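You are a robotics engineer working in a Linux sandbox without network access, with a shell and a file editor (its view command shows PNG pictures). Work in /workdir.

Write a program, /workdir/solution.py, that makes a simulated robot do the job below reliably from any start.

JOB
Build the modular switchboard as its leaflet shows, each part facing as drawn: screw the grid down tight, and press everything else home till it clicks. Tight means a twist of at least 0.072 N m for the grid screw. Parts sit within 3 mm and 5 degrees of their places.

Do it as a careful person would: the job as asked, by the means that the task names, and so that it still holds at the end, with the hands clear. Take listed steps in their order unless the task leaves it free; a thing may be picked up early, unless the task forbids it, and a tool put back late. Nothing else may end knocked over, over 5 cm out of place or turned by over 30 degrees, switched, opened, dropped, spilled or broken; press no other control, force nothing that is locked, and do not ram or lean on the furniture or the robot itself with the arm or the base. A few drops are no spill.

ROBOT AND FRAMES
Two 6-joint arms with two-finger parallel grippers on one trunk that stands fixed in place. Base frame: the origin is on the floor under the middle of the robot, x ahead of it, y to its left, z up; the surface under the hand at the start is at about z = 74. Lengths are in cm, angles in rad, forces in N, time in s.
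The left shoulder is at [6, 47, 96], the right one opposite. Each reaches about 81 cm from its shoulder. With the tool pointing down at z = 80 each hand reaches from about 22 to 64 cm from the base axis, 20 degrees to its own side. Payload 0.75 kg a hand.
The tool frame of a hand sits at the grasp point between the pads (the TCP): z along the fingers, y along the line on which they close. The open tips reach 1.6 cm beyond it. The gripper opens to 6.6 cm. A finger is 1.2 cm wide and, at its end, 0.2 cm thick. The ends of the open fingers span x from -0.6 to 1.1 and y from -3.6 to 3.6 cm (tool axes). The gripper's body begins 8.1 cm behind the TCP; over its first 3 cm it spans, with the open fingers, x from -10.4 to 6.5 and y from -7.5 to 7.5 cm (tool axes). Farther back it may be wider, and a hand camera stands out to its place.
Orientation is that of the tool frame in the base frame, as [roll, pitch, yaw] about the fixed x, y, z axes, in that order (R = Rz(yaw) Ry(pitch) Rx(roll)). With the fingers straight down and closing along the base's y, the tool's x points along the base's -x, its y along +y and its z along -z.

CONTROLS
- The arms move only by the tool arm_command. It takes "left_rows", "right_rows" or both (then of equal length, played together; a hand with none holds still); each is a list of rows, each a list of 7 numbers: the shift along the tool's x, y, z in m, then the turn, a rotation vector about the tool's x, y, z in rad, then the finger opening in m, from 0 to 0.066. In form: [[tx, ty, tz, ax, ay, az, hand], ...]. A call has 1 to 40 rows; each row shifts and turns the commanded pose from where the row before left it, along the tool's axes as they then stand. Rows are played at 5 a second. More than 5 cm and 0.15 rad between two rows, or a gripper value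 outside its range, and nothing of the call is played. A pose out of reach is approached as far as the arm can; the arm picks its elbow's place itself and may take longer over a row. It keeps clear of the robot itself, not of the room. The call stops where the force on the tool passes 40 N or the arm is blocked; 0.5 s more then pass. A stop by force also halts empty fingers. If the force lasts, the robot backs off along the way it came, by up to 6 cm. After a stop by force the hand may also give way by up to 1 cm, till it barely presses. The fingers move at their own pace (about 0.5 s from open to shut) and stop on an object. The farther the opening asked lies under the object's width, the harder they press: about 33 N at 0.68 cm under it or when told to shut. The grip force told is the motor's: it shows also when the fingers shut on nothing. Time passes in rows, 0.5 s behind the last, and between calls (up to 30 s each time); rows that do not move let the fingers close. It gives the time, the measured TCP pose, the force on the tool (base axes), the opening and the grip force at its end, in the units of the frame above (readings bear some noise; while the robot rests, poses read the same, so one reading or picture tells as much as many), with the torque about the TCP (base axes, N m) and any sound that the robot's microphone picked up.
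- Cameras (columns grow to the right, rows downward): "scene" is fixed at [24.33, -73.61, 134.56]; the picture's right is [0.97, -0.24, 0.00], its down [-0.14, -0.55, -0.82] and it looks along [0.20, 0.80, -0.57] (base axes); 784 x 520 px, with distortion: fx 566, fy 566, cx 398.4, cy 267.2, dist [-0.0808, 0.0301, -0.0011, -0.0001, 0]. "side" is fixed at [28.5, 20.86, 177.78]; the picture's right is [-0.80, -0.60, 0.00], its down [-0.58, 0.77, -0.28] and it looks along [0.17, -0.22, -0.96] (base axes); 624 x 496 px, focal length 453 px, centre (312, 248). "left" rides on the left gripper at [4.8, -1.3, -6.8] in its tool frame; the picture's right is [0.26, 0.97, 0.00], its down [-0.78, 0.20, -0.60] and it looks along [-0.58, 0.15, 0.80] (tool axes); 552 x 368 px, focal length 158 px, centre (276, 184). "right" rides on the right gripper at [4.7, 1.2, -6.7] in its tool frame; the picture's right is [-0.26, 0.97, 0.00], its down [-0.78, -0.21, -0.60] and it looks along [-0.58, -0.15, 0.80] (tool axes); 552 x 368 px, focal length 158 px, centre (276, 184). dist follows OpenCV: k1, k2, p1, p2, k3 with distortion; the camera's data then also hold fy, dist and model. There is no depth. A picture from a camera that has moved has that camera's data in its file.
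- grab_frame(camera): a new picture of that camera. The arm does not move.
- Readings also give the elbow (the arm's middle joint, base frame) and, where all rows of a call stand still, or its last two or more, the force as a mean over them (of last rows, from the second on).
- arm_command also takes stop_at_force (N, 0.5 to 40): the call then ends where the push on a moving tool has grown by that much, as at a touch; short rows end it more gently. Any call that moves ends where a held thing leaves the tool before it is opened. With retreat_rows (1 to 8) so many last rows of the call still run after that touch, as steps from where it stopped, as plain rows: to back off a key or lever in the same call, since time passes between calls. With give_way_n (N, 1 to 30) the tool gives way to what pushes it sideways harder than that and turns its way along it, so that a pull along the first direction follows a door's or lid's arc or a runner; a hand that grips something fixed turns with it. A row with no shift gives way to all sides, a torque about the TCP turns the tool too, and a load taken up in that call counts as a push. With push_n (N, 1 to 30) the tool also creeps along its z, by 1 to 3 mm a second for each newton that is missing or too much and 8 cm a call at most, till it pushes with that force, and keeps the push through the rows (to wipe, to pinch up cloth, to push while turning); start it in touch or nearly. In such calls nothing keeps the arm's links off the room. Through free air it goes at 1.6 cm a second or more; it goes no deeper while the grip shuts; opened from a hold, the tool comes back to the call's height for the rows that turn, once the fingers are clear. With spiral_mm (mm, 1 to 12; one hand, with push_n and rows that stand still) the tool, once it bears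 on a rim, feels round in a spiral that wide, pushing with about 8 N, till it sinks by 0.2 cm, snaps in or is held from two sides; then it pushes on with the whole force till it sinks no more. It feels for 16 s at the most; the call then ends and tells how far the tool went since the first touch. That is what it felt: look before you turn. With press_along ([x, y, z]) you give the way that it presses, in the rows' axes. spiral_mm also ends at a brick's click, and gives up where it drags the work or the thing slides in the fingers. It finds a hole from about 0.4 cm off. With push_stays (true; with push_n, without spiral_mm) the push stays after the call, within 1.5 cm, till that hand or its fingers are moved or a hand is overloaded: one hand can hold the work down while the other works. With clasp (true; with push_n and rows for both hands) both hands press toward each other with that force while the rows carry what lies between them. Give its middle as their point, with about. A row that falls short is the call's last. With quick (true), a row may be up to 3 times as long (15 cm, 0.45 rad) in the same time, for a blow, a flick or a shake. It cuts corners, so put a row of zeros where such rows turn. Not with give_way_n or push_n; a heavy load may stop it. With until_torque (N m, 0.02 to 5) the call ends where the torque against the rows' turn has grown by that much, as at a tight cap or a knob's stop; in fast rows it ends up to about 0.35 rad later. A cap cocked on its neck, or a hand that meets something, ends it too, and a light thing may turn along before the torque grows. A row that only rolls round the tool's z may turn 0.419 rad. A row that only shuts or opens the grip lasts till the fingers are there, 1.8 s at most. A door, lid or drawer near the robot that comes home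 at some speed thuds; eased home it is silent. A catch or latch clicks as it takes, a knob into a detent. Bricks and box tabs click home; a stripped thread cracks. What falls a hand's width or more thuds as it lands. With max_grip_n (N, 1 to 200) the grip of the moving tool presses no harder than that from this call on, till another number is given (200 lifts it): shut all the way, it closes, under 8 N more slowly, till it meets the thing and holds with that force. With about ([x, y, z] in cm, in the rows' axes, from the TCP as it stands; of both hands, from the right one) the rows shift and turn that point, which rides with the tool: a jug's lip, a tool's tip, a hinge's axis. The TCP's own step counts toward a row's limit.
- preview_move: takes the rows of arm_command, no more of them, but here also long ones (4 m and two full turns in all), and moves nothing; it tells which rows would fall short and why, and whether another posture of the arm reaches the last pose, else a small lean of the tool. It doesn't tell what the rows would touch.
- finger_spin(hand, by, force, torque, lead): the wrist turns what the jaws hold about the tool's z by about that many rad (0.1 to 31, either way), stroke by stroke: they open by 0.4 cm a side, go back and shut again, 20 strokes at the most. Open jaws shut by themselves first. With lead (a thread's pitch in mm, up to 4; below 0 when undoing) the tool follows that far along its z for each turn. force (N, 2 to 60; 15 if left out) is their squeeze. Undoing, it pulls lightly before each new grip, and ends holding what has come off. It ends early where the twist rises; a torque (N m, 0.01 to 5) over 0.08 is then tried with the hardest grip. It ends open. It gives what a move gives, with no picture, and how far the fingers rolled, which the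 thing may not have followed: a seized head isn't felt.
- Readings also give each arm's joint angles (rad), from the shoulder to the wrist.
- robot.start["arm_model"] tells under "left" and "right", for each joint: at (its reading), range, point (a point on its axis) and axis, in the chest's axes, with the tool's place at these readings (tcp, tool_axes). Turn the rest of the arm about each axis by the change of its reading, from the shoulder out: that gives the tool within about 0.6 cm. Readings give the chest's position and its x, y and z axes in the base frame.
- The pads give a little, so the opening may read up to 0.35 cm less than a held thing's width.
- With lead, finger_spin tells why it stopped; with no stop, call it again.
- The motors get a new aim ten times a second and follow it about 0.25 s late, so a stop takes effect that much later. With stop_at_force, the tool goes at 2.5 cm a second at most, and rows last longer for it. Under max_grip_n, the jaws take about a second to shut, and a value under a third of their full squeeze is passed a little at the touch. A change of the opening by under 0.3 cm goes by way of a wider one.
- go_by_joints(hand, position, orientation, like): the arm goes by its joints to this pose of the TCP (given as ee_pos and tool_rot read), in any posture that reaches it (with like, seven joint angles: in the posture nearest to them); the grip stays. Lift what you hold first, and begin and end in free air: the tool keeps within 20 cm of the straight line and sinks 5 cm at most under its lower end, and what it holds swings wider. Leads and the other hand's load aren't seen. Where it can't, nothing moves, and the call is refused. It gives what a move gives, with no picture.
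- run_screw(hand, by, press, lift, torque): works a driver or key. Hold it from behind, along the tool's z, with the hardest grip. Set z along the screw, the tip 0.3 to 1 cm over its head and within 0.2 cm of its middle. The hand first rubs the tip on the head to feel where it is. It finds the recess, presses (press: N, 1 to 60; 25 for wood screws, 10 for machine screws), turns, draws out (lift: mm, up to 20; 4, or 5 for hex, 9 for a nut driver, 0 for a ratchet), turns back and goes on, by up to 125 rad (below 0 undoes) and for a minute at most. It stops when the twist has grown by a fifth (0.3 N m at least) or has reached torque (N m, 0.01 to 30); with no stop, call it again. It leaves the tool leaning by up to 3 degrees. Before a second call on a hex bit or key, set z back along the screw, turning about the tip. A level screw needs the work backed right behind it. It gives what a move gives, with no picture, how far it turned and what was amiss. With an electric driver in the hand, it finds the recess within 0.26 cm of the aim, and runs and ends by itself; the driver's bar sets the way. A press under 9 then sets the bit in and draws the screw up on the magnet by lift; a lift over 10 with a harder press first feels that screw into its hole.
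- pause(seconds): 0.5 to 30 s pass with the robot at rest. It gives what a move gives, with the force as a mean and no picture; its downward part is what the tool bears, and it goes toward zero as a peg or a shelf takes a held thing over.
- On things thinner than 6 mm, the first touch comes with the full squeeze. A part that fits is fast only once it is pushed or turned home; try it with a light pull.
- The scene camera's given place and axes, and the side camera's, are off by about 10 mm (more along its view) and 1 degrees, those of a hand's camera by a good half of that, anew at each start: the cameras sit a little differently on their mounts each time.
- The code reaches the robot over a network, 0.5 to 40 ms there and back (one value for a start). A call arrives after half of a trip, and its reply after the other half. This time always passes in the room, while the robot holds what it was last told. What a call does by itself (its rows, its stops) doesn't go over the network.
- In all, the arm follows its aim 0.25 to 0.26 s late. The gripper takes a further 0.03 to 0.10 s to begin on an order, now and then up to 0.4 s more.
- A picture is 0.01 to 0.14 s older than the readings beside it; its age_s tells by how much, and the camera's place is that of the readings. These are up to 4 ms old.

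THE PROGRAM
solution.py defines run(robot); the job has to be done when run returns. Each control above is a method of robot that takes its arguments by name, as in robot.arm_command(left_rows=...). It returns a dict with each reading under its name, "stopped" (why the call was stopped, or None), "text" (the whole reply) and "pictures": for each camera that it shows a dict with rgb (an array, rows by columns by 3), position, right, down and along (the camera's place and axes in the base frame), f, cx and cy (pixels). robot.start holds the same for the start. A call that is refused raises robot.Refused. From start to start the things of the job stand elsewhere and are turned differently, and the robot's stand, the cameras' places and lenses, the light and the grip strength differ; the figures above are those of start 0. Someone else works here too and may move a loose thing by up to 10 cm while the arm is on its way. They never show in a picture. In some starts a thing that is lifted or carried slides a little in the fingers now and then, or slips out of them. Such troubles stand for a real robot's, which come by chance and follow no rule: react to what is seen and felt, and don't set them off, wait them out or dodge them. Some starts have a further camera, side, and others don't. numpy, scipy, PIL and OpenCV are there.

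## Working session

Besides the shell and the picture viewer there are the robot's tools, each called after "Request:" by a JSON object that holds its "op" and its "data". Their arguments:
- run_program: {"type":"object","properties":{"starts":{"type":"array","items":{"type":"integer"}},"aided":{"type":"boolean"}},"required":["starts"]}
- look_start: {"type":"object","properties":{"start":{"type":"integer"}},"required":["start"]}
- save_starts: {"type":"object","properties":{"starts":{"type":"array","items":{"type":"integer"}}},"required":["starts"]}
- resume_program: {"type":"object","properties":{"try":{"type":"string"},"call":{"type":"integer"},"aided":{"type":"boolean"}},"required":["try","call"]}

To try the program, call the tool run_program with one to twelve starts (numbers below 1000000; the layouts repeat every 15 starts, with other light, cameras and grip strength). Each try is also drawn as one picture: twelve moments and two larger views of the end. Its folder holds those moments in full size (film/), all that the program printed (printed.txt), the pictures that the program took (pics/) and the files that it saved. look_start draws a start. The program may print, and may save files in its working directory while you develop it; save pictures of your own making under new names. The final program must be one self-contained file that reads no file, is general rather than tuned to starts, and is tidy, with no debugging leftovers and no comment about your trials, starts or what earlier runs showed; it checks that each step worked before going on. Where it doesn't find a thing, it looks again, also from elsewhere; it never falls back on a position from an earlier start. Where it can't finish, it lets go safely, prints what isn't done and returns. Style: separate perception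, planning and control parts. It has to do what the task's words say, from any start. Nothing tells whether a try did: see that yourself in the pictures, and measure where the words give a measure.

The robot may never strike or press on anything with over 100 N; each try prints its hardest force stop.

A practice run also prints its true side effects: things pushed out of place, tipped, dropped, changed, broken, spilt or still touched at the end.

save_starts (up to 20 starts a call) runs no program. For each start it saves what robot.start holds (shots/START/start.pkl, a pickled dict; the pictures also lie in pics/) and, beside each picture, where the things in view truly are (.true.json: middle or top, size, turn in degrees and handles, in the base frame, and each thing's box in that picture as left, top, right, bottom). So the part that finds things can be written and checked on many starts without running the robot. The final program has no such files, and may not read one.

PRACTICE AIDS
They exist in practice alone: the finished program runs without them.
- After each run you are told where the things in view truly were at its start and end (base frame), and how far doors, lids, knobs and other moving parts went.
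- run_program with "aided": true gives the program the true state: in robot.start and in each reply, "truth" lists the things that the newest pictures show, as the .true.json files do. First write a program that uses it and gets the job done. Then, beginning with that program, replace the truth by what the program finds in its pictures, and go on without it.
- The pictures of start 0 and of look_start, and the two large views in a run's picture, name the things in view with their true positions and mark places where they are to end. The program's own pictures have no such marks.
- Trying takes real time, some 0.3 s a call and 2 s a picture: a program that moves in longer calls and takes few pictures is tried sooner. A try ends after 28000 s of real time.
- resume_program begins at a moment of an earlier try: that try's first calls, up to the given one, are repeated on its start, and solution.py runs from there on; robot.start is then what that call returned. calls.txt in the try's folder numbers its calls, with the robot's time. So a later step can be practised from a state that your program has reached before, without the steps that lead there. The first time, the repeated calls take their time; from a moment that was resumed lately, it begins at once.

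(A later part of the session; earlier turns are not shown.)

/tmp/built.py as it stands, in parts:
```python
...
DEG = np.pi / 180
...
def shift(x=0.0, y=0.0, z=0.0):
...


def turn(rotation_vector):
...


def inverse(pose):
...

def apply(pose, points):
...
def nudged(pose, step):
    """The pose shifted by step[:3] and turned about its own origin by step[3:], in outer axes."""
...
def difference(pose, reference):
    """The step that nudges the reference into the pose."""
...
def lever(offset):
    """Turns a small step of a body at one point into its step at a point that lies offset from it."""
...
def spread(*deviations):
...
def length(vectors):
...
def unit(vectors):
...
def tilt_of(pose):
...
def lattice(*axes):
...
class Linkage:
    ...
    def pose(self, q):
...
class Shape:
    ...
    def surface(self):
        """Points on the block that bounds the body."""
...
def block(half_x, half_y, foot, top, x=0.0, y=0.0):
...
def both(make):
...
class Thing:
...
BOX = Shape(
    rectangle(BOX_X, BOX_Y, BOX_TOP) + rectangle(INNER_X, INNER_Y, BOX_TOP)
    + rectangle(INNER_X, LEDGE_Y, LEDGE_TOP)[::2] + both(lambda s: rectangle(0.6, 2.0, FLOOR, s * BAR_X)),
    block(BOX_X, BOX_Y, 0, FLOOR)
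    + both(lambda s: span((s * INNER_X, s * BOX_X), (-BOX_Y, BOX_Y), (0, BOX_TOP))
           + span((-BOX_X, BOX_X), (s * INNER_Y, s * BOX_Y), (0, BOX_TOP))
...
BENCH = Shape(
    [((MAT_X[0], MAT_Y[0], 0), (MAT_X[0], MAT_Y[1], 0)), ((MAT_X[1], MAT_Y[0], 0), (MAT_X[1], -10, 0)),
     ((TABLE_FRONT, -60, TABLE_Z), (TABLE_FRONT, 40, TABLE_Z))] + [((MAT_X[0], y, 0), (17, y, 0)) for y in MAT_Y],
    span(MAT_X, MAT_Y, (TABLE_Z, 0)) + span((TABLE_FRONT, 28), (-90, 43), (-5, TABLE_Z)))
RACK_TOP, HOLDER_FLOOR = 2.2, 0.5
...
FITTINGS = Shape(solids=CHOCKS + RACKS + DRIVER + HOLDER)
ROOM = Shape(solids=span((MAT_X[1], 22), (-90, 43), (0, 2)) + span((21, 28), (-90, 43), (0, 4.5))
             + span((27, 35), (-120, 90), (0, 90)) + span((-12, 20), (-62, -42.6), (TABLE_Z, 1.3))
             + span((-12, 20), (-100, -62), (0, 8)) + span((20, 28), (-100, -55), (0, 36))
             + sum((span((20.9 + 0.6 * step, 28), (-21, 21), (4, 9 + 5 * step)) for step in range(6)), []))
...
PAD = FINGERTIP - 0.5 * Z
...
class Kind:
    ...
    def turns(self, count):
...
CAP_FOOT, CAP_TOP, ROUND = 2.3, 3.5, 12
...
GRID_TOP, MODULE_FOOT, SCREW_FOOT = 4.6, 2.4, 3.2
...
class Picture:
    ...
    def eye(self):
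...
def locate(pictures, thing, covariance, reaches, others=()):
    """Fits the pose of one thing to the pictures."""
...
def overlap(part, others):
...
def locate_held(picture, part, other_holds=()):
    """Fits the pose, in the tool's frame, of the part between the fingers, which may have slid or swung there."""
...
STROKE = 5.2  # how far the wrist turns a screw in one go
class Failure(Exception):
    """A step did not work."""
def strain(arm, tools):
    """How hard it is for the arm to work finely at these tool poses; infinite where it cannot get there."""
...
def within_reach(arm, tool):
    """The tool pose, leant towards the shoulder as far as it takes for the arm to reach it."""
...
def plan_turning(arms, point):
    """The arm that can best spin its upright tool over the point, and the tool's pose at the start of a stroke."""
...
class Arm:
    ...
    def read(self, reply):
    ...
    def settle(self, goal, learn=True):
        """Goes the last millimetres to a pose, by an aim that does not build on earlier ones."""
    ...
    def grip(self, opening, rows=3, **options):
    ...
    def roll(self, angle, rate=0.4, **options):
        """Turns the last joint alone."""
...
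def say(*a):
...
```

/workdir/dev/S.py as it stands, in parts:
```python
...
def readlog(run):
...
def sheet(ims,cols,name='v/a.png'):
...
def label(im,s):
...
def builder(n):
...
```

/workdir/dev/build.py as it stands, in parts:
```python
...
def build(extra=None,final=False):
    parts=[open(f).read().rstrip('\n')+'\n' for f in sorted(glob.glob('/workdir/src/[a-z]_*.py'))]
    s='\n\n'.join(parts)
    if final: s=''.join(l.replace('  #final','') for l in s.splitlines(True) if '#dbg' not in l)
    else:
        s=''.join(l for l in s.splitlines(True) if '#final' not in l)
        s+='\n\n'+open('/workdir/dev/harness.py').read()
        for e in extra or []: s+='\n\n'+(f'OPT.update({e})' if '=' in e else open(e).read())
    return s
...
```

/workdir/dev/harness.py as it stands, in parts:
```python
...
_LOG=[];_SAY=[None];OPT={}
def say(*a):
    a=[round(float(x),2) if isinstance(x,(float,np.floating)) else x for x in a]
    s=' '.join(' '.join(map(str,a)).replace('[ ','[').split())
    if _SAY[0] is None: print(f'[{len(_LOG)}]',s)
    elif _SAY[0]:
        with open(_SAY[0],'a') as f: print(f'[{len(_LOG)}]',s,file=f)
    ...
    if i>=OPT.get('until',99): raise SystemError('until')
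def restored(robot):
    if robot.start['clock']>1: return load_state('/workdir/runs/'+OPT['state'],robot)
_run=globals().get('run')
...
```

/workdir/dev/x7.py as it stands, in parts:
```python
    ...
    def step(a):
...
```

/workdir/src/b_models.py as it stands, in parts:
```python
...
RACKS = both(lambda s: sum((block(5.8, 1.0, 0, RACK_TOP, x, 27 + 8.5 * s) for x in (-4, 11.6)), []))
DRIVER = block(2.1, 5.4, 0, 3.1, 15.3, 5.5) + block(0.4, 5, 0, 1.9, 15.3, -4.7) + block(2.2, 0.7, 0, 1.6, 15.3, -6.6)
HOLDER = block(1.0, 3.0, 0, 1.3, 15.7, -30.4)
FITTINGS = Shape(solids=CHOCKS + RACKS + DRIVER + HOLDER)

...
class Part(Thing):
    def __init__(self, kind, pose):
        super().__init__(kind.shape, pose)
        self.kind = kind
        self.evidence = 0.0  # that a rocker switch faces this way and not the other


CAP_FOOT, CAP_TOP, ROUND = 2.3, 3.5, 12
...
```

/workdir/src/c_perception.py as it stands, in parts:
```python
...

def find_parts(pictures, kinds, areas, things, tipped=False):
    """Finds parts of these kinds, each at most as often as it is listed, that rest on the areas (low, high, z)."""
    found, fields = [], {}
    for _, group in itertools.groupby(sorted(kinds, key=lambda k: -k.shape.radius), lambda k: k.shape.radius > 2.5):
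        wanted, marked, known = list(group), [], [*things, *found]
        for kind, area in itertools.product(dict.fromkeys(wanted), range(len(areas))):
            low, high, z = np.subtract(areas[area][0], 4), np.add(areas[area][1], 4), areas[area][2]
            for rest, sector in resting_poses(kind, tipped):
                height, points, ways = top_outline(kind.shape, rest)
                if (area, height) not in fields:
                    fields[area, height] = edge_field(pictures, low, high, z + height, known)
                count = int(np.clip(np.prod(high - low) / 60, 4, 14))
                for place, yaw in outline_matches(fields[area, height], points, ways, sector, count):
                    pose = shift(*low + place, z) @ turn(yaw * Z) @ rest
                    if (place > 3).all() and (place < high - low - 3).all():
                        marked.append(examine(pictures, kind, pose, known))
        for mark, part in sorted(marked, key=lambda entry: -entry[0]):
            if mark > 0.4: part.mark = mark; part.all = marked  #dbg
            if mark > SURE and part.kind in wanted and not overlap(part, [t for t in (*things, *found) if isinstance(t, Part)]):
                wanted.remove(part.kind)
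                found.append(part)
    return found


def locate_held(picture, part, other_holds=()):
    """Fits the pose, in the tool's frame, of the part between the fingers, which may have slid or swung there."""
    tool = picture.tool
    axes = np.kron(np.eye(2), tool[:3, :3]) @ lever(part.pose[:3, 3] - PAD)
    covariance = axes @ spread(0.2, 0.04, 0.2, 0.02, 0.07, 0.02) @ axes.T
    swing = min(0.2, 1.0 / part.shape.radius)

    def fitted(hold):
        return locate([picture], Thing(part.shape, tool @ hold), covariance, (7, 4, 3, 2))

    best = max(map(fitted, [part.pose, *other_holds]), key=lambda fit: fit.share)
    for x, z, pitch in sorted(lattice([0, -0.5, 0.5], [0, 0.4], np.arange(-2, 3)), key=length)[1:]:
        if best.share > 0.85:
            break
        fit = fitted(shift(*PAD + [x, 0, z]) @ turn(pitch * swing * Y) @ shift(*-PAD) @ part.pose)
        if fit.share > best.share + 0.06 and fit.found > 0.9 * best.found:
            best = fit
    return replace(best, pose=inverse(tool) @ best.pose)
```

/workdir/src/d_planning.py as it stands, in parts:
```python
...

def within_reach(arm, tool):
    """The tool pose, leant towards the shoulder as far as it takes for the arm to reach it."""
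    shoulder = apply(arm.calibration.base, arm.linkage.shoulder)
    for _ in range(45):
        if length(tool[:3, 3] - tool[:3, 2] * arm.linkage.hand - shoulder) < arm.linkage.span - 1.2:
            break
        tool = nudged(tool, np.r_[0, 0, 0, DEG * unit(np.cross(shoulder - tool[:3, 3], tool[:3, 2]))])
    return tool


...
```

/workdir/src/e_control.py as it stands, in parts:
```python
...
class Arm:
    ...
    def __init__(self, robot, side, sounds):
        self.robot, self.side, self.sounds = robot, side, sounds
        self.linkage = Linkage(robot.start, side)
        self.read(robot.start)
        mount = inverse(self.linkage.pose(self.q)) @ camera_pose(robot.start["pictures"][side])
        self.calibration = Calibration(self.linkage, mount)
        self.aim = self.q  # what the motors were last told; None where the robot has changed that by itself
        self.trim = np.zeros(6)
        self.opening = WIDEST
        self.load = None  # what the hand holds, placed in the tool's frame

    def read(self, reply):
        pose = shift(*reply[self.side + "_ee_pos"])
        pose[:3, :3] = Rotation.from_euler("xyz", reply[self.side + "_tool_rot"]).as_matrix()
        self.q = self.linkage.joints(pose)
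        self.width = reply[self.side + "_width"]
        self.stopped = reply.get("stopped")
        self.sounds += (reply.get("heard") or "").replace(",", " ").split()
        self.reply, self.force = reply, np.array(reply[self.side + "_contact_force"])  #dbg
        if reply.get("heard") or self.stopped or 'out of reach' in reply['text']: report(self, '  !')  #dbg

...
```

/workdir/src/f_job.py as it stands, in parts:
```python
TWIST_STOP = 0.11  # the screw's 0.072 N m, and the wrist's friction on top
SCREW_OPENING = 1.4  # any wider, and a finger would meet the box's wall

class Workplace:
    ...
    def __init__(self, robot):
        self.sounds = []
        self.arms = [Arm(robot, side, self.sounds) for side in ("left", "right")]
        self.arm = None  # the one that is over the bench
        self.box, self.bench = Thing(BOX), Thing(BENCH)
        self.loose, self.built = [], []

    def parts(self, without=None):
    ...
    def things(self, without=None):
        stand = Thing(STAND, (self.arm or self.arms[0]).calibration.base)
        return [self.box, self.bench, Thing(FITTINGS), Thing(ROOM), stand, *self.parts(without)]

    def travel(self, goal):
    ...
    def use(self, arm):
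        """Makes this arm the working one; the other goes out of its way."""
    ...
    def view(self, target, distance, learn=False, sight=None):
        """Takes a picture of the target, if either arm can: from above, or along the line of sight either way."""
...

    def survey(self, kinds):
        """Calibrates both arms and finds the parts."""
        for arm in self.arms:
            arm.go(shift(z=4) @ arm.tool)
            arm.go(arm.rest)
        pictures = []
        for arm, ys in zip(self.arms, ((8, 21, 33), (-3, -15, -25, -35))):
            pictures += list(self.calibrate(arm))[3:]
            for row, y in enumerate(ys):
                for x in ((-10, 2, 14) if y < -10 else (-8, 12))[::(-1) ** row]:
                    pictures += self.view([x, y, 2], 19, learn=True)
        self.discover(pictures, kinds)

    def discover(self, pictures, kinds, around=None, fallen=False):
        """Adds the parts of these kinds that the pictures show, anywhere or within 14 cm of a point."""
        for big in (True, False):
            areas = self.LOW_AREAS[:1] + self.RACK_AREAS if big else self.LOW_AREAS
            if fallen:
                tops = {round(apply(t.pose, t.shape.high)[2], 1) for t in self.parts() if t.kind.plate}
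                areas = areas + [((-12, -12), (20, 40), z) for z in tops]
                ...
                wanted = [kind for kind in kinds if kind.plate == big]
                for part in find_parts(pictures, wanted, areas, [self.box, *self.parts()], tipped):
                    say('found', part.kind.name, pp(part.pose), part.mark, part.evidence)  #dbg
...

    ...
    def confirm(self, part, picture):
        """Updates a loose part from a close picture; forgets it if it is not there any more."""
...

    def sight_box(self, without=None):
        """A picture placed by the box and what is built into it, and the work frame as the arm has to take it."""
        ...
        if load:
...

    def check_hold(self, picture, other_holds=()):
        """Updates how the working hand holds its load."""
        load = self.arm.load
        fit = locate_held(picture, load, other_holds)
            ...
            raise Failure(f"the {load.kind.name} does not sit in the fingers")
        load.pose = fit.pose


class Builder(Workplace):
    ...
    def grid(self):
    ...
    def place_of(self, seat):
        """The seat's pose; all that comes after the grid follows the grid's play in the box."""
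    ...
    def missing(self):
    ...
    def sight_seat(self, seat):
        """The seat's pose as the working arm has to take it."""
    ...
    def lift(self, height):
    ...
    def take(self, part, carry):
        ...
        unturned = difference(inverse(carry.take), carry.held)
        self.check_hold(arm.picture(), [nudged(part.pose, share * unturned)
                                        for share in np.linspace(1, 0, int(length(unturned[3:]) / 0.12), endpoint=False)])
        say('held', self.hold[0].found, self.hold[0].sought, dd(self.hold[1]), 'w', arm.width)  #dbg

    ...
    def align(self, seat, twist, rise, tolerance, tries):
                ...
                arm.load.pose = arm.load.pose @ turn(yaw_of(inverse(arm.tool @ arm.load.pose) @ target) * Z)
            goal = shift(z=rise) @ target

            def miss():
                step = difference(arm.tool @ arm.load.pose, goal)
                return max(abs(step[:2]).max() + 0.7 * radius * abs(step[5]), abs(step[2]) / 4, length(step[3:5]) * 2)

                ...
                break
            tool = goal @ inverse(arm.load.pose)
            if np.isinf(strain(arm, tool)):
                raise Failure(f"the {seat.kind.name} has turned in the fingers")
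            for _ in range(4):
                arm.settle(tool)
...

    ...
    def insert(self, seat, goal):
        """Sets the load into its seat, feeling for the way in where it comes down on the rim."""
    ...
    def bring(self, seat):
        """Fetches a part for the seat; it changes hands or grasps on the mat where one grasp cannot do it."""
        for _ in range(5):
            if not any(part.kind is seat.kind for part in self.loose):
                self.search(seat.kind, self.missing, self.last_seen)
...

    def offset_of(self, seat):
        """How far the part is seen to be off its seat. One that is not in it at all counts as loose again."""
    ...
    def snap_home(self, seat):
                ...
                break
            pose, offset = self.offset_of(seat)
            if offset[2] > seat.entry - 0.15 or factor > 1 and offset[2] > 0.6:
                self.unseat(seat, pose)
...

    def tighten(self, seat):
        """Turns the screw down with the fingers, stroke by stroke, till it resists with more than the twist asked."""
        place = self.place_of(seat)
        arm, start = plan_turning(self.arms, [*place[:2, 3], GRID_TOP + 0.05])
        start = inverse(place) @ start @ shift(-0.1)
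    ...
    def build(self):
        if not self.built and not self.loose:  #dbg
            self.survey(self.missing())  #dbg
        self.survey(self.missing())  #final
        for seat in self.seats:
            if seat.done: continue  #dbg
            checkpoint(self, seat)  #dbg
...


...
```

```bash
cd /workdir && grep -v " look " runs/030_start21/say.txt | sed -n '1,14p;/SEAT 4/,+16p' | cut -c1-220; cat dev/x_common.py
```

```text
[0] SEAT 3 grid screw call 0 t 341.2
[0] PLAN grid screw [15.73 -28.73 0.51] y0.0 t0.0 right 1.14 True tool [15.56 -29.03 3.34] y-120.0 t0.0 [0.02 -9.24 6.48] y-90.2 t0.0
[5] confirm grid screw 0.84 <-4 -4 -0|0.0 -0.0 0.0> 0.0
[8] confirm grid screw 1.03 <0 5 -0|0.0 -0.0 0.0> 0.0
[10] at <3 -4 8|-0.2 -0.1 -0.1> [8.9 2.4 -3.1]
[13] held 31 36 <4 1 -1|-0.1 1.9 0.0> w 0.78
[16] align 2.4 0.1 <-7 -10 -28|-0.6 0.0 0.0> box 289 314 [0.07 -8.98 3.24] y30.0 t0.3 hold 27 32 <-8 -1 28|-0.0 -0.3 -0.0>
[17] align 1.82 0.19 <-16 -19 47|-1.9 0.1 -0.0> box 285 310 [0.14 -8.92 3.14] y29.9 t0.3 hold 24 31 <-3 -1 -7|0.1 -1.3 0.0>
[19] align 1.82 0.1 <10 2 10|-0.6 0.0 0.0> box 285 309 [0.07 -8.96 3.21] y30.0 t0.3 hold 24 31 <1 -0 -2|0.1 -0.7 0.0>
[23] align 1.82 0.03 <-0 0 9|-0.8 0.1 -0.0> box 287 306 [0.08 -8.97 3.19] y30.0 t0.2 hold 21 30 <-3 -0 -1|0.0 -0.9 0.0>
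[24] lower 0.7 <4 -3 76|0.0 -0.1 0.1> [1.3 1.8 2.1]
[25] lower 0.4 <-5 -10 32|-0.1 0.2 0.0> [-1.9 -2.6 2.8]
[28] offset [(19, 26), (24, 26), (24, 26), (20, 36)] <2 -1 49|0.0 0.2 -0.0>
[37] stroke [0.03 0.02 0.04] 5.19 False w 0.77 [-1.7 -2.3 4.4] [0.08, -0.05, 0.12] <8 -5 2|-0.4 -0.1 62.8>
[1229] SEAT 4 grid screw call 1228 t 2079.3
[1235] found regulator knob [15.42 -36.54 -0. ] y0.0 t0.1 1.06 0.0
[1238] found grid screw [10.6 -10.75 0. ] y-0.0 t0.0 1.03 0.0
[1238] PLAN grid screw [10.6 -10.75 0. ] y-0.0 t0.0 right 5.11 True tool [10.68 -10.88 2.87] y120.0 t24.0 [-0.1 8.97 6.52] y60.0 t24.0
[1241] confirm grid screw 1.03 <-9 -12 -1|0.1 0.0 -0.0> 0.0
[1244] confirm grid screw 0.93 <-4 7 -1|0.0 0.0 0.0> 0.0
[1246] at <-3 -1 -4|0.1 0.0 0.1> [3.5 2.2 0. ]
[1249] held 34 41 <-0 -1 -1|-0.0 0.0 0.0> w 0.78
[1252] align 2.4 0.17 <-17 5 10|1.5 -0.8 0.0> box 247 261 [0.09 9.01 3.19] y-61.2 t0.2 hold 32 41 <4 -3 -7|0.1 -1.7 -0.1>
[1254] align 2.4 0.05 <3 5 12|1.4 -0.6 0.0> box 242 257 [0.08 9.03 3.18] y-61.2 t0.3 hold 32 41 <-1 -1 -4|0.0 -1.5 -0.0>
[1255] align 1.82 0.18 <4 5 74|1.7 -0.8 0.0> box 243 258 [0.08 9.02 3.16] y-61.2 t0.3 hold 32 41 <-0 -0 -2|0.0 -0.4 -0.0>
[1257] align 1.82 0.74 <10 5 -1|18.2 -10.7 1.8> box 248 262 [0.07 9.03 3.13] y-61.3 t0.3 hold 29 36 <-8 -0 7|-0.2 -21.0 -0.0>
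[1257] FAILURE the grid screw has turned in the fingers
[1264] set down <-4 11 12|0.0 -0.1 -0.4> [-8.3 -4.6 3.4]
[1266] PLAN grid screw [ 8.9 -14. 0. ] y0.0 t0.0 right 4.4 True tool [ 8.89 -14.02 2.88] y60.0 t18.0 [-0.02 9.06 6.53] y59.9 t18.0
[1269] confirm grid screw 0.0
[1269] FAILURE the grid screw is not where it was
BOXES={0:(50.2,2),8:(50.2,2),1:(40.2,2),2:(40.2,7),4:(40.2,7),5:(40.2,7),9:(40.2,7),13:(40.2,7),3:(45.2,2),14:(45.2,2),6:(40.2,-3),10:(40.2,-3),7:(40.2,17),11:(45.2,17),12:(40.2,12)}
def origin(arm):
    o=arm.calibration.values[12:15];return np.array([round((o[0]-.2)/5)*5+.2,round((o[1]-2)/5)*5+2,75.2])
def tell(J,name,arm,cam=None):
    if cam: J.robot.grab_frame(camera=cam)
    for t in J.robot.truth:
        if name in t['name']: say('   truth',t['name'],np.array(t['centre'])-origin(arm),'foot/top',np.array(t['foot_top_z'])-75.2,'yaw',t['yaw']+90,'tilt',t['tilt'])
def kind_of(n):
    for key,k in (('module grid',GRID),('blue neutral',BLUE_BAR),('green earth',GREEN_BAR),('grid screw',SCREW),('amber',AMBER),('rocker',ROCKER),('regulator knob',KNOB),('fan',FAN),('red power',RED),('socket module',SOCKET),('blank',BLANK),('bell',BELL),('cover',COVER)):
        if key in n: return k
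def true_parts(T,o):
    out=[]
    for t in T:
        k=kind_of(t['name'])
        if k: p=Thing(k.shape,shift(*(np.r_[t['centre'][:2],t['foot_top_z'][0]]-o))@turn((t['yaw']+90)*DEG*Z));p.kind=k;p.tilt=t['tilt'];p.name=t['name'];out.append(p)
    return out
```

```bash
cd /workdir && cat > dev/crop.py <<'EOF'
from dev.S import *
# python3 -m dev.crop RUN half scale calls...
LG=readlog(sys.argv[1]);h=int(sys.argv[2]);sc=float(sys.argv[3]);ims=[]
ids=[i for a in sys.argv[4:] for i in range(int(a.split('-')[0]),int(a.split('-')[-1])+1)]
for i in ids:
    n,kw,r=LG[i]
    if n!='grab_frame': continue
    im=r['pictures'][kw['camera']]['rgb']
    if h: im=im[max(160-h,0):max(160-h,0)+2*h,276-h:276+h]
    ims.append(label(cv2.resize(im,None,fx=sc,fy=sc,interpolation=cv2.INTER_CUBIC),i))
sheet(ims,min(len(ims),max(1,1500//ims[0].shape[1])))
EOF
python3 -m dev.crop 030_start21 40 3.5 1249-1261
```

```text
(no output)
```

View /workdir/v/a.png

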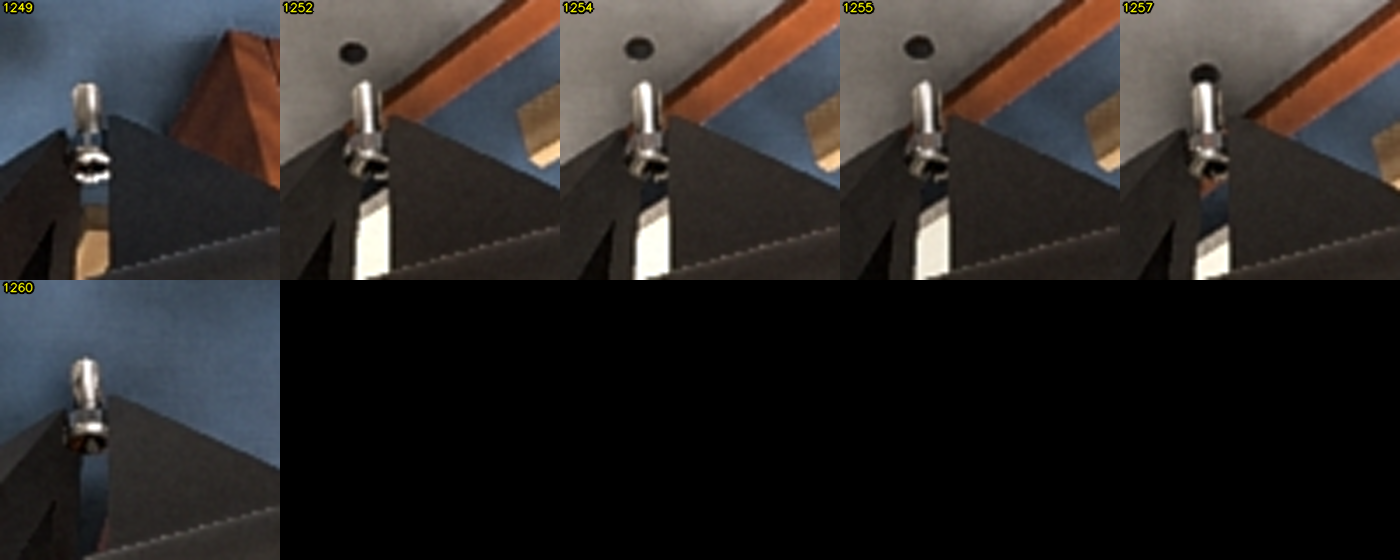

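```bash
cd /workdir && git init -q 2>/dev/null; mkdir -p bak && cp -r src bak/src_036 && cat > dev/ed.py <<'EOF'
import re
def sub(f,a,b):
    p='/workdir/src/'+{'a':'a_geometry','b':'b_models','c':'c_perception','d':'d_planning','e':'e_control','f':'f_job'}[f]+'.py';s=open(p).read()
    if '...' in a.split('\n'):
        x,y=a.split('\n...\n');assert s.count(x)==1,(s.count(x),x);i=s.index(x);j=s.index(y,i+len(x))+len(y);s=s[:i]+b+s[j:]
    else:
        assert s.count(a)==1,(s.count(a),a);s=s.replace(a,b)
    open(p,'w').write(s)
EOF
cat > /tmp/e.py <<'EOF'
import sys;sys.path.insert(0,'/workdir')
from dev.ed import sub
sub('b','''DRIVER = block(2.1
...
HOLDER = block(1.0, 3.0, 0, 1.3, 15.7, -30.4)''','''DRIVER = (block(1.7, 3.9, 0, 3.2, 15.3, 6.7) + block(1.3, 1.3, 0, 2.8, 15.3, 1.5) + block(0.35, 5, 0, 1.9, 15.3, -4.7)
          + sum((block(0.3, 0.55, 0, 1.4, x, y) for x in (13.5, 17.1) for y in (-6.6, 7.7)), []))
HOLDER = block(1.0, 3.0, 0, HOLDER_FLOOR, 15.7, -30.4) + both(lambda s: block(0.3, 3.0, 0, 1.3, 15.7 + 0.7 * s, -30.4))''')
sub('c','''def find_parts(''','''def can_rest(part, things):
    """Whether something bears the part, and nothing else takes up its room."""
    footprint = apply(part.pose, part.shape.surface())
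    footprint[:, 2] = footprint[:, 2].min()
    return min(thing.distance(footprint).min() for thing in things) < 0.3 and not overlap(part, things)


def find_parts(''')
sub('c','not overlap(part, [t for t in (*things, *found) if isinstance(t, Part)]):','can_rest(part, [*things, *found]):')
sub('c','''def locate_held(
...
    return replace(best, pose=inverse(tool) @ best.pose)''','''def locate_held(picture, shape, holds):
    """Fits the pose, in the tool's frame, of the part between the fingers.

    It is near one of the given holds, unless it has slid or swung. Gives the fit and the hold to expect from now on.
    """
    tool = picture.tool
    axes = np.kron(np.eye(2), tool[:3, :3]) @ lever(holds[0][:3, 3] - PAD)
    swing = min(0.2, 1.0 / shape.radius)

    def fitted(hold, play, reaches):
        covariance = axes @ spread(play, 0.04, play, 0.02, 0.4 * play, 0.02) @ axes.T
        fit = locate([picture], Thing(shape, tool @ hold), covariance, reaches)
        return replace(fit, pose=inverse(tool) @ fit.pose)

    reaches = (6, 4, 3, 2) if shape.radius > 3 else (3, 2)
    still, hold = max(((fitted(hold, 0.08, reaches), hold) for hold in holds), key=lambda pair: pair[0].share)
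    best, to_beat = still, still.share + 0.04 + 6 / max(still.sought, 1)
    for x, z, pitch in sorted(lattice([0, -0.5, 0.5], [0, 0.4], np.arange(-2, 3)), key=length):
        if to_beat > (0.9 if x or z or pitch else 1):
            break
        fit = fitted(shift(*PAD + [x, 0, z]) @ turn(pitch * swing * Y) @ shift(*-PAD) @ hold, 0.2, (7, 4, 3, 2))
        if fit.share > to_beat and fit.found > best.found:
            best, to_beat = fit, fit.share + 0.05
    return best, (hold if best is still and shape.radius < 3 else best.pose)''')
sub('d','''def within_reach(
...
    return tool
''','''def within_reach(arm, tool, pivot=np.zeros(3)):
    """The tool pose, leant towards the shoulder about a point of its frame as far as it takes for the arm to reach it."""
    shoulder = apply(arm.calibration.base, arm.linkage.shoulder)
    for _ in range(45):
        if length(tool[:3, 3] - tool[:3, 2] * arm.linkage.hand - shoulder) < arm.linkage.span - 1.2:
            break
        lean = DEG * unit(np.cross(shoulder - tool[:3, 3], tool[:3, 2]))
        tool = nudged(tool @ shift(*pivot), np.r_[0, 0, 0, lean]) @ shift(*-pivot)
    return tool
''')
sub('e','''        self.load = None  # what the hand holds, placed in the tool's frame
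''','''        self.load = None  # what the hand holds, placed in the tool's frame
        self.holds = []  # the poses in which to expect it there
''')
sub('e','''        self.stopped = reply.get("stopped")
''','''        self.twist = -pose[:3, 2] @ reply[self.side + "_ft_torque"]
        self.stopped = reply.get("stopped")
''')
sub('f','''TWIST_STOP = 0.11  # the screw's 0.072 N m, and the wrist's friction on top
''','''TIGHT = 0.072 + 0.008  # in N m: the twist that the job asks for, and the wrist's own friction
SEATED = 0.04  # a screw that takes more twist than this bears on the grid
''')
sub('f','''        self.box, self.bench = Thing(BOX), Thing(BENCH)''','''        self.box, self.bench, self.fittings = Thing(BOX), Thing(BENCH), Thing(FITTINGS)''')
sub('f','Thing(FITTINGS), Thing(ROOM)','self.fittings, Thing(ROOM)')
sub('f','find_parts(pictures, wanted, areas, [self.box, *self.parts()], tipped)','find_parts(pictures, wanted, areas, [self.box, self.bench, self.fittings, *self.parts()], tipped)')
sub('f','''    def check_hold(
...
        fit = locate_held(picture, load, other_holds)''','''    def check_hold(self, picture):
        """Updates how the working hand holds its load."""
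        load = self.arm.load
        fit, hold = locate_held(picture, load.shape, self.arm.holds)''')
sub('f','''        load.pose = fit.pose
''','''        load.pose, self.arm.holds = fit.pose, [hold]
''')
sub('f','''        self.check_hold(arm.picture(), [nudged
...
endpoint=False)])''','''        arm.holds = [nudged(part.pose, share * unturned) for share in np.linspace(0, 1, int(length(unturned[3:]) / 0.12) + 1)]
        self.check_hold(arm.picture())''')
sub('f','''            goal = shift(z=rise) @ target

''','''            tool = shift(z=rise) @ target @ inverse(arm.load.pose)
            if np.isinf(strain(arm, tool)):
                tool = within_reach(arm, tool, arm.load.pose[:3, 3])
            goal = tool @ arm.load.pose
            if np.isinf(strain(arm, tool)) or tilt_of(goal) * radius > 0.3 + rise - seat.entry:
                raise Failure(f"the {seat.kind.name} has turned in the fingers")

''')
sub('f','''            tool = goal @ inverse(arm.load.pose)
            if np.isinf(strain(arm, tool)):
                raise Failure(f"the {seat.kind.name} has turned in the fingers")
''','')
sub('f','abs(step[2]) / 4, length(step[3:5]) * 2)','abs(step[2]) / 4, length(step[3:5]) * min(radius, 2))')
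sub('f','''    def tighten(
...
        seat.part.pose = self.place_of(seat)
''','''    def pinch(self, seat, grasp):
        """Closes the fingers on a screw's head, with their tips just clear of the grid."""
        arm = self.arm
        arm.settle(shift(z=1.1) @ self.sight_seat(seat) @ grasp)
        goal = self.sight_seat(seat) @ grasp
        for _ in range(5):
            arm.settle(goal, learn=False)
            if length(difference(arm.tool, goal)[:3] * [1, 1, 2]) < 0.12:
                break
        self.d = difference(arm.tool, goal)  #dbg
        arm.grip(0)
        if not 0.55 < arm.width < 1.1:
            arm.grip(SCREW_OPENING)
            self.lift(2.5)
            raise Failure("the fingers missed the screw's head")

    def tighten(self, seat):
        """Runs the screw down in long strokes, then works it tight in short steps till their twist is enough."""
        place = self.place_of(seat)
        arm, start = plan_turning(self.arms, [*place[:2, 3], GRID_TOP + 0.13])
        grasp = inverse(place) @ start @ shift(-0.15)
        self.use(arm).opening = SCREW_OPENING
        self.travel(within_reach(arm, shift(z=1.5) @ place @ grasp))
        twists, resists, tight = [], False, False
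        for stroke in range(36):
            self.pinch(seat, grasp)
            before, readings = arm.q[5], []
            if resists:
                while len(readings) < 8 and not arm.stopped:
                    arm.roll(0.29, 0.1)
                    readings.append(arm.twist)
                resists = np.sum(readings) / 8 > SEATED or bool(twists)
                twists += [np.sum(readings) / 8] * resists
            else:
                arm.roll(STROKE, until_torque=SEATED + 0.01)
                resists = bool(arm.stopped) or stroke > 7
            say('stroke', self.d[:3], abs(arm.q[5] - before), bool(arm.stopped), 'w', arm.width, arm.force[2], np.round(np.array(readings or [arm.twist]) * 100).astype(int), np.sum(readings) / .08)  #dbg
            arm.grip(SCREW_OPENING)
            self.lift(1.3)
            tight = len(twists) > 2 and np.mean(sorted(twists)[-2:]) > TIGHT
            if tight:
                break
            arm.roll(-abs(arm.q[5] - before))
        self.lift(1.0)
        arm.grip(3)
        if self.offset_of(seat)[1][2] > 0.25 or not tight:
            raise Failure("the screw does not pull the grid down tight")
        print(f"A grid screw took a twist of {np.mean(sorted(twists)[-2:]):.3f} N m.")
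        seat.part.pose = self.place_of(seat)
''')
sub('f','''            self.offset_of(seat)
            self.tighten(seat)''','''            self.arm.grip(3)
            self.offset_of(seat)
            self.tighten(seat)''')
sub('f','''        self.discover(pictures, kinds)

''','''        self.discover(pictures, missing())
        for x, y in ((13, -10), (12, -34), (2, -19), (-9, -13), (-9, -31), (3, -37), (14, -21), (-12, -2)):
            if missing():
                pictures += self.view([x, y, 2], 15)
                self.discover(pictures, missing(), np.array([x, y]))

''')
sub('f','def survey(self, kinds):','def survey(self, missing):')
s=open('/workdir/src/f_job.py').read().replace('self.survey(self.missing())','self.survey(self.missing)');open('/workdir/src/f_job.py','w').write(s)
sub('f','''            say('PLAN\'''','''            if part.kind.rocker and part.evidence < 8 and not part.inspected:
                self.inspect(part)
                continue
            say('PLAN\'''')
sub('f','''        for _ in range(5):
            if not any(part.kind is seat.kind''','''        for _ in range(10):
            if not any(part.kind is seat.kind''')
sub('f','''    def sight_box(''','''    def inspect(self, part):
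        """Looks at a rocker switch from its sides, which tells best which way it faces."""
        part.inspected = True
        for distance in (14, 12.5, 16):
            for picture in self.view(apply(part.pose, CAP_TOP * Z), distance, sight=part.pose[:3, 1]):
                self.confirm(part, picture)
            if part.evidence > 8:
                return

    def sight_box(''')
sub('b','''        self.evidence = 0.0  # that a rocker switch faces this way and not the other
''','''        self.evidence = 0.0  # that a rocker switch faces this way and not the other
        self.inspected = False
''')
EOF
python3 /tmp/e.py && cat dev/t2.py && time python3 -m dev.t2 2>&1 | tail -30 | cut -c1-200
```

```text
from dev.S import *
KINDS=[BLUE_BAR,GREEN_BAR,GRID,SCREW,SCREW,*sum(ROWS.values(),[]),COVER,KNOB]
AREAS=[((-12,-41),(20,40),0),((-15,-41),(-12,40),-1.2),((15,-33),(16.5,-28),.5)]
for n in (list(map(int,sys.argv[1:])) or SETS):
    P=survey(n)[0];T=fitted(n);t0=time.time();fix=[Thing(BOX)]
    F=find_parts(P,[GRID,COVER],[((-12,14),(20,40),2.2)],fix)
    F+=find_parts(P,[k for k in KINDS if k not in(GRID,COVER)],AREAS,fix+F)
    print(n,len(F),round(time.time()-t0),end=': ')
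    for f in F:
        c=[t for t in T if t.kind is f.kind and length(t.pose[:3,3]-f.pose[:3,3])<.5]
        ok=c and min(length(difference(f.pose@r,c[0].pose)[3:]) for r in f.kind.turns(f.kind.symmetry))<(.3 if f.kind.symmetry>2 else .05)
        rival=max([m for m,p in f.all if p and p.kind is not f.kind and length(p.pose[:3,3]-f.pose[:3,3])<1.5]+[0])
        else_=max([m for m,p in f.all if p and p.kind is f.kind and not any(length(p.pose[:2,3]-g.pose[:2,3])<1.5 for g in F)]+[0])
        print(f'{f.kind.name.split()[1 if f.kind is not SOCKET else 0][:4]} {f.mark*100:.0f}/{rival*100:.0f}/{else_*100:.0f}'+(f'e{f.evidence:.0f}' if f.kind.rocker else '')+('' if ok else f' BAD {pp(f.pose)}'),end=', ')
    print([t.name for t in T if not any(length(t.pose[:3,3]-f.pose[:3,3])<.5 for f in F)])
15 0 14: ['grey module grid', 'blue neutral bar', 'green earth bar', 'grid screw', 'grid screw', 'amber indicator module', 'white rocker switch', 'white rocker switch', 'white rocker switch', 'fan reg
17 0 13: ['grey module grid', 'blue neutral bar', 'green earth bar', 'grid screw', 'amber indicator module', 'white rocker switch', 'white rocker switch', 'white rocker switch', 'fan regulator', 'red 
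18 0 13: ['grey module grid', 'blue neutral bar', 'green earth bar', 'grid screw', 'amber indicator module', 'white rocker switch', 'white rocker switch', 'white rocker switch', 'fan regulator', 'red 
21 0 12: ['grey module grid', 'blue neutral bar', 'green earth bar', 'amber indicator module', 'white rocker switch', 'white rocker switch', 'white rocker switch', 'fan regulator', 'red power switch',
22 0 13: ['grey module grid', 'blue neutral bar', 'green earth bar', 'grid screw', 'grid screw', 'amber indicator module', 'white rocker switch', 'white rocker switch', 'white rocker switch', 'fan reg
26 0 13: ['grey module grid', 'blue neutral bar', 'green earth bar', 'grid screw', 'grid screw', 'amber indicator module', 'white rocker switch', 'white rocker switch', 'white rocker switch', 'fan reg
27 0 13: ['grey module grid', 'blue neutral bar', 'green earth bar', 'amber indicator module', 'white rocker switch', 'white rocker switch', 'white rocker switch', 'fan regulator', 'red power switch',
40 0 13: ['grey module grid', 'blue neutral bar', 'green earth bar', 'amber indicator module', 'white rocker switch', 'white rocker switch', 'white rocker switch', 'fan regulator', 'red power switch',
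real	1m48.038s
user	1m47.137s
sys	0m1.330s
```

```bash
cd /workdir && cat > dev/t2.py <<'EOF'
from dev.S import *
import dev.S as S
S._SAY[0]=''
for n in (list(map(int,sys.argv[1:])) or SETS):
    P=survey(n)[0];T=fitted(n);t0=time.time();J=builder(n);J.loose=[];J.discover(P,J.missing());F=J.loose
    print(n,len(F),round(time.time()-t0),'missing',[k.name for k in J.missing()],end=': ')
    for f in F:
        c=[t for t in T if t.kind is f.kind and length(t.pose[:3,3]-f.pose[:3,3])<.5]
        ok=c and min(length(difference(f.pose@r,c[0].pose)[3:]) for r in f.kind.turns(f.kind.symmetry))<(.3 if f.kind.symmetry>2 else .05)
        if not ok or f.mark<.85 or f.kind.rocker: print(f'{f.kind.name.split()[-1]} {f.mark*100:.0f}'+(f'e{f.evidence:.0f}' if f.kind.rocker else '')+('' if ok else f' ?{f.pose[:3,3].round(1)}'),end=', ')
    print()
EOF
(python3 -m dev.t2 15 17 18 21 & python3 -m dev.t2 22 26 27 40; wait) 2>&1 | cut -c1-260; python3 dev/build.py clock=1900
```

```text
15 17 18 missing []: switch 116e46, switch 114e42, switch 107e6, switch 102e20, knob 100 ?[  5.9 -14.3  -0. ], screw 81, 
17 16 19 missing ['grid screw']: switch 110e12, switch 101e29, switch 100e25, switch 86e22, knob 84, screw 78, 
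18 17 19 missing []: switch 115e24, switch 109e24, switch 103e21, switch 95e10, bar 79, 
21 17 18 missing []: switch 108e25, switch 107e37, switch 106e6, switch 94e23, 
22 17 19 missing []: switch 104e16, switch 103e24, switch 101e0 ?[-11.2 -38.   -0. ], switch 92e29, 
26 17 20 missing []: switch 120e32, switch 116e12, switch 113e34, switch 111e24, switch 84, 
27 17 18 missing []: switch 109e20, switch 107e22, switch 105e24, switch 102e36, screw 82, 
40 16 19 missing ['grey bell push']: switch 115e33, switch 110e3, switch 108e11, switch 108e13, screw 85, 
1987 lines
```

```bash
cd /workdir && python3 - <<'EOF'
s=open('dev/harness.py').read()
s=s.replace("def say(*a):\n","def say(*a):\n    if a and isinstance(a[0],str) and a[0]=='FAILURE':\n        OPT['fails']=OPT.get('fails',99)-1\n        if OPT['fails']<0: say('LAST FAILURE',a[1]);raise SystemError('too many failures')\n")
s=s.replace("def restored(robot):\n","""def start_number(robot):
    for f in _glob.glob('/workdir/shots/*/pics/*scene.json'):
        if length(np.subtract(_json.load(open(f))['position'],robot.start['pictures']['scene']['position']))<.02: return int(f.split('/')[3])
def skipped(J,seat):
    if 'n' not in OPT: OPT['n']=start_number(J.arms[0].robot) if 'skip' in OPT else None
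    if J.seats.index(seat) in OPT.get('skip',{}).get(OPT['n'],()): return True
def restored(robot):
""")
open('dev/harness.py','w').write(s)
s=open('src/f_job.py').read().replace("if seat.done: continue  #dbg","if seat.done or skipped(self, seat): continue  #dbg");open('src/f_job.py','w').write(s)
EOF
ls shots/2/pics; head -c 300 shots/2/pics/*scene.json; python3 dev/build.py clock=1000 fails=3 "skip={2:(0,1,3,4),7:(0,1,3,4),10:(0,1,3,4),3:(0,1,3,4),8:(0,1),4:(0,1),11:(),12:()}"
```

```text
000_left.json
000_left.png
000_left.true.json
000_right.json
000_right.png
000_right.true.json
000_scene.json
000_scene.png
000_scene.true.json
000_side.json
000_side.png
000_side.true.json
{"position": [21.37, -50.16, 161.41], "right": [0.9607, -0.2777, 0.0], "down": [-0.2309, -0.7989, -0.5553], "along": [0.1542, 0.5335, -0.8316], "f": 518.3, "cx": 398.4, "cy": 267.2, "fy": 518.2, "dist": [-0.0808, 0.0301, -0.0011, -0.0001, 0], "model": "radial", "age_s": 0.091}2000 lines
```

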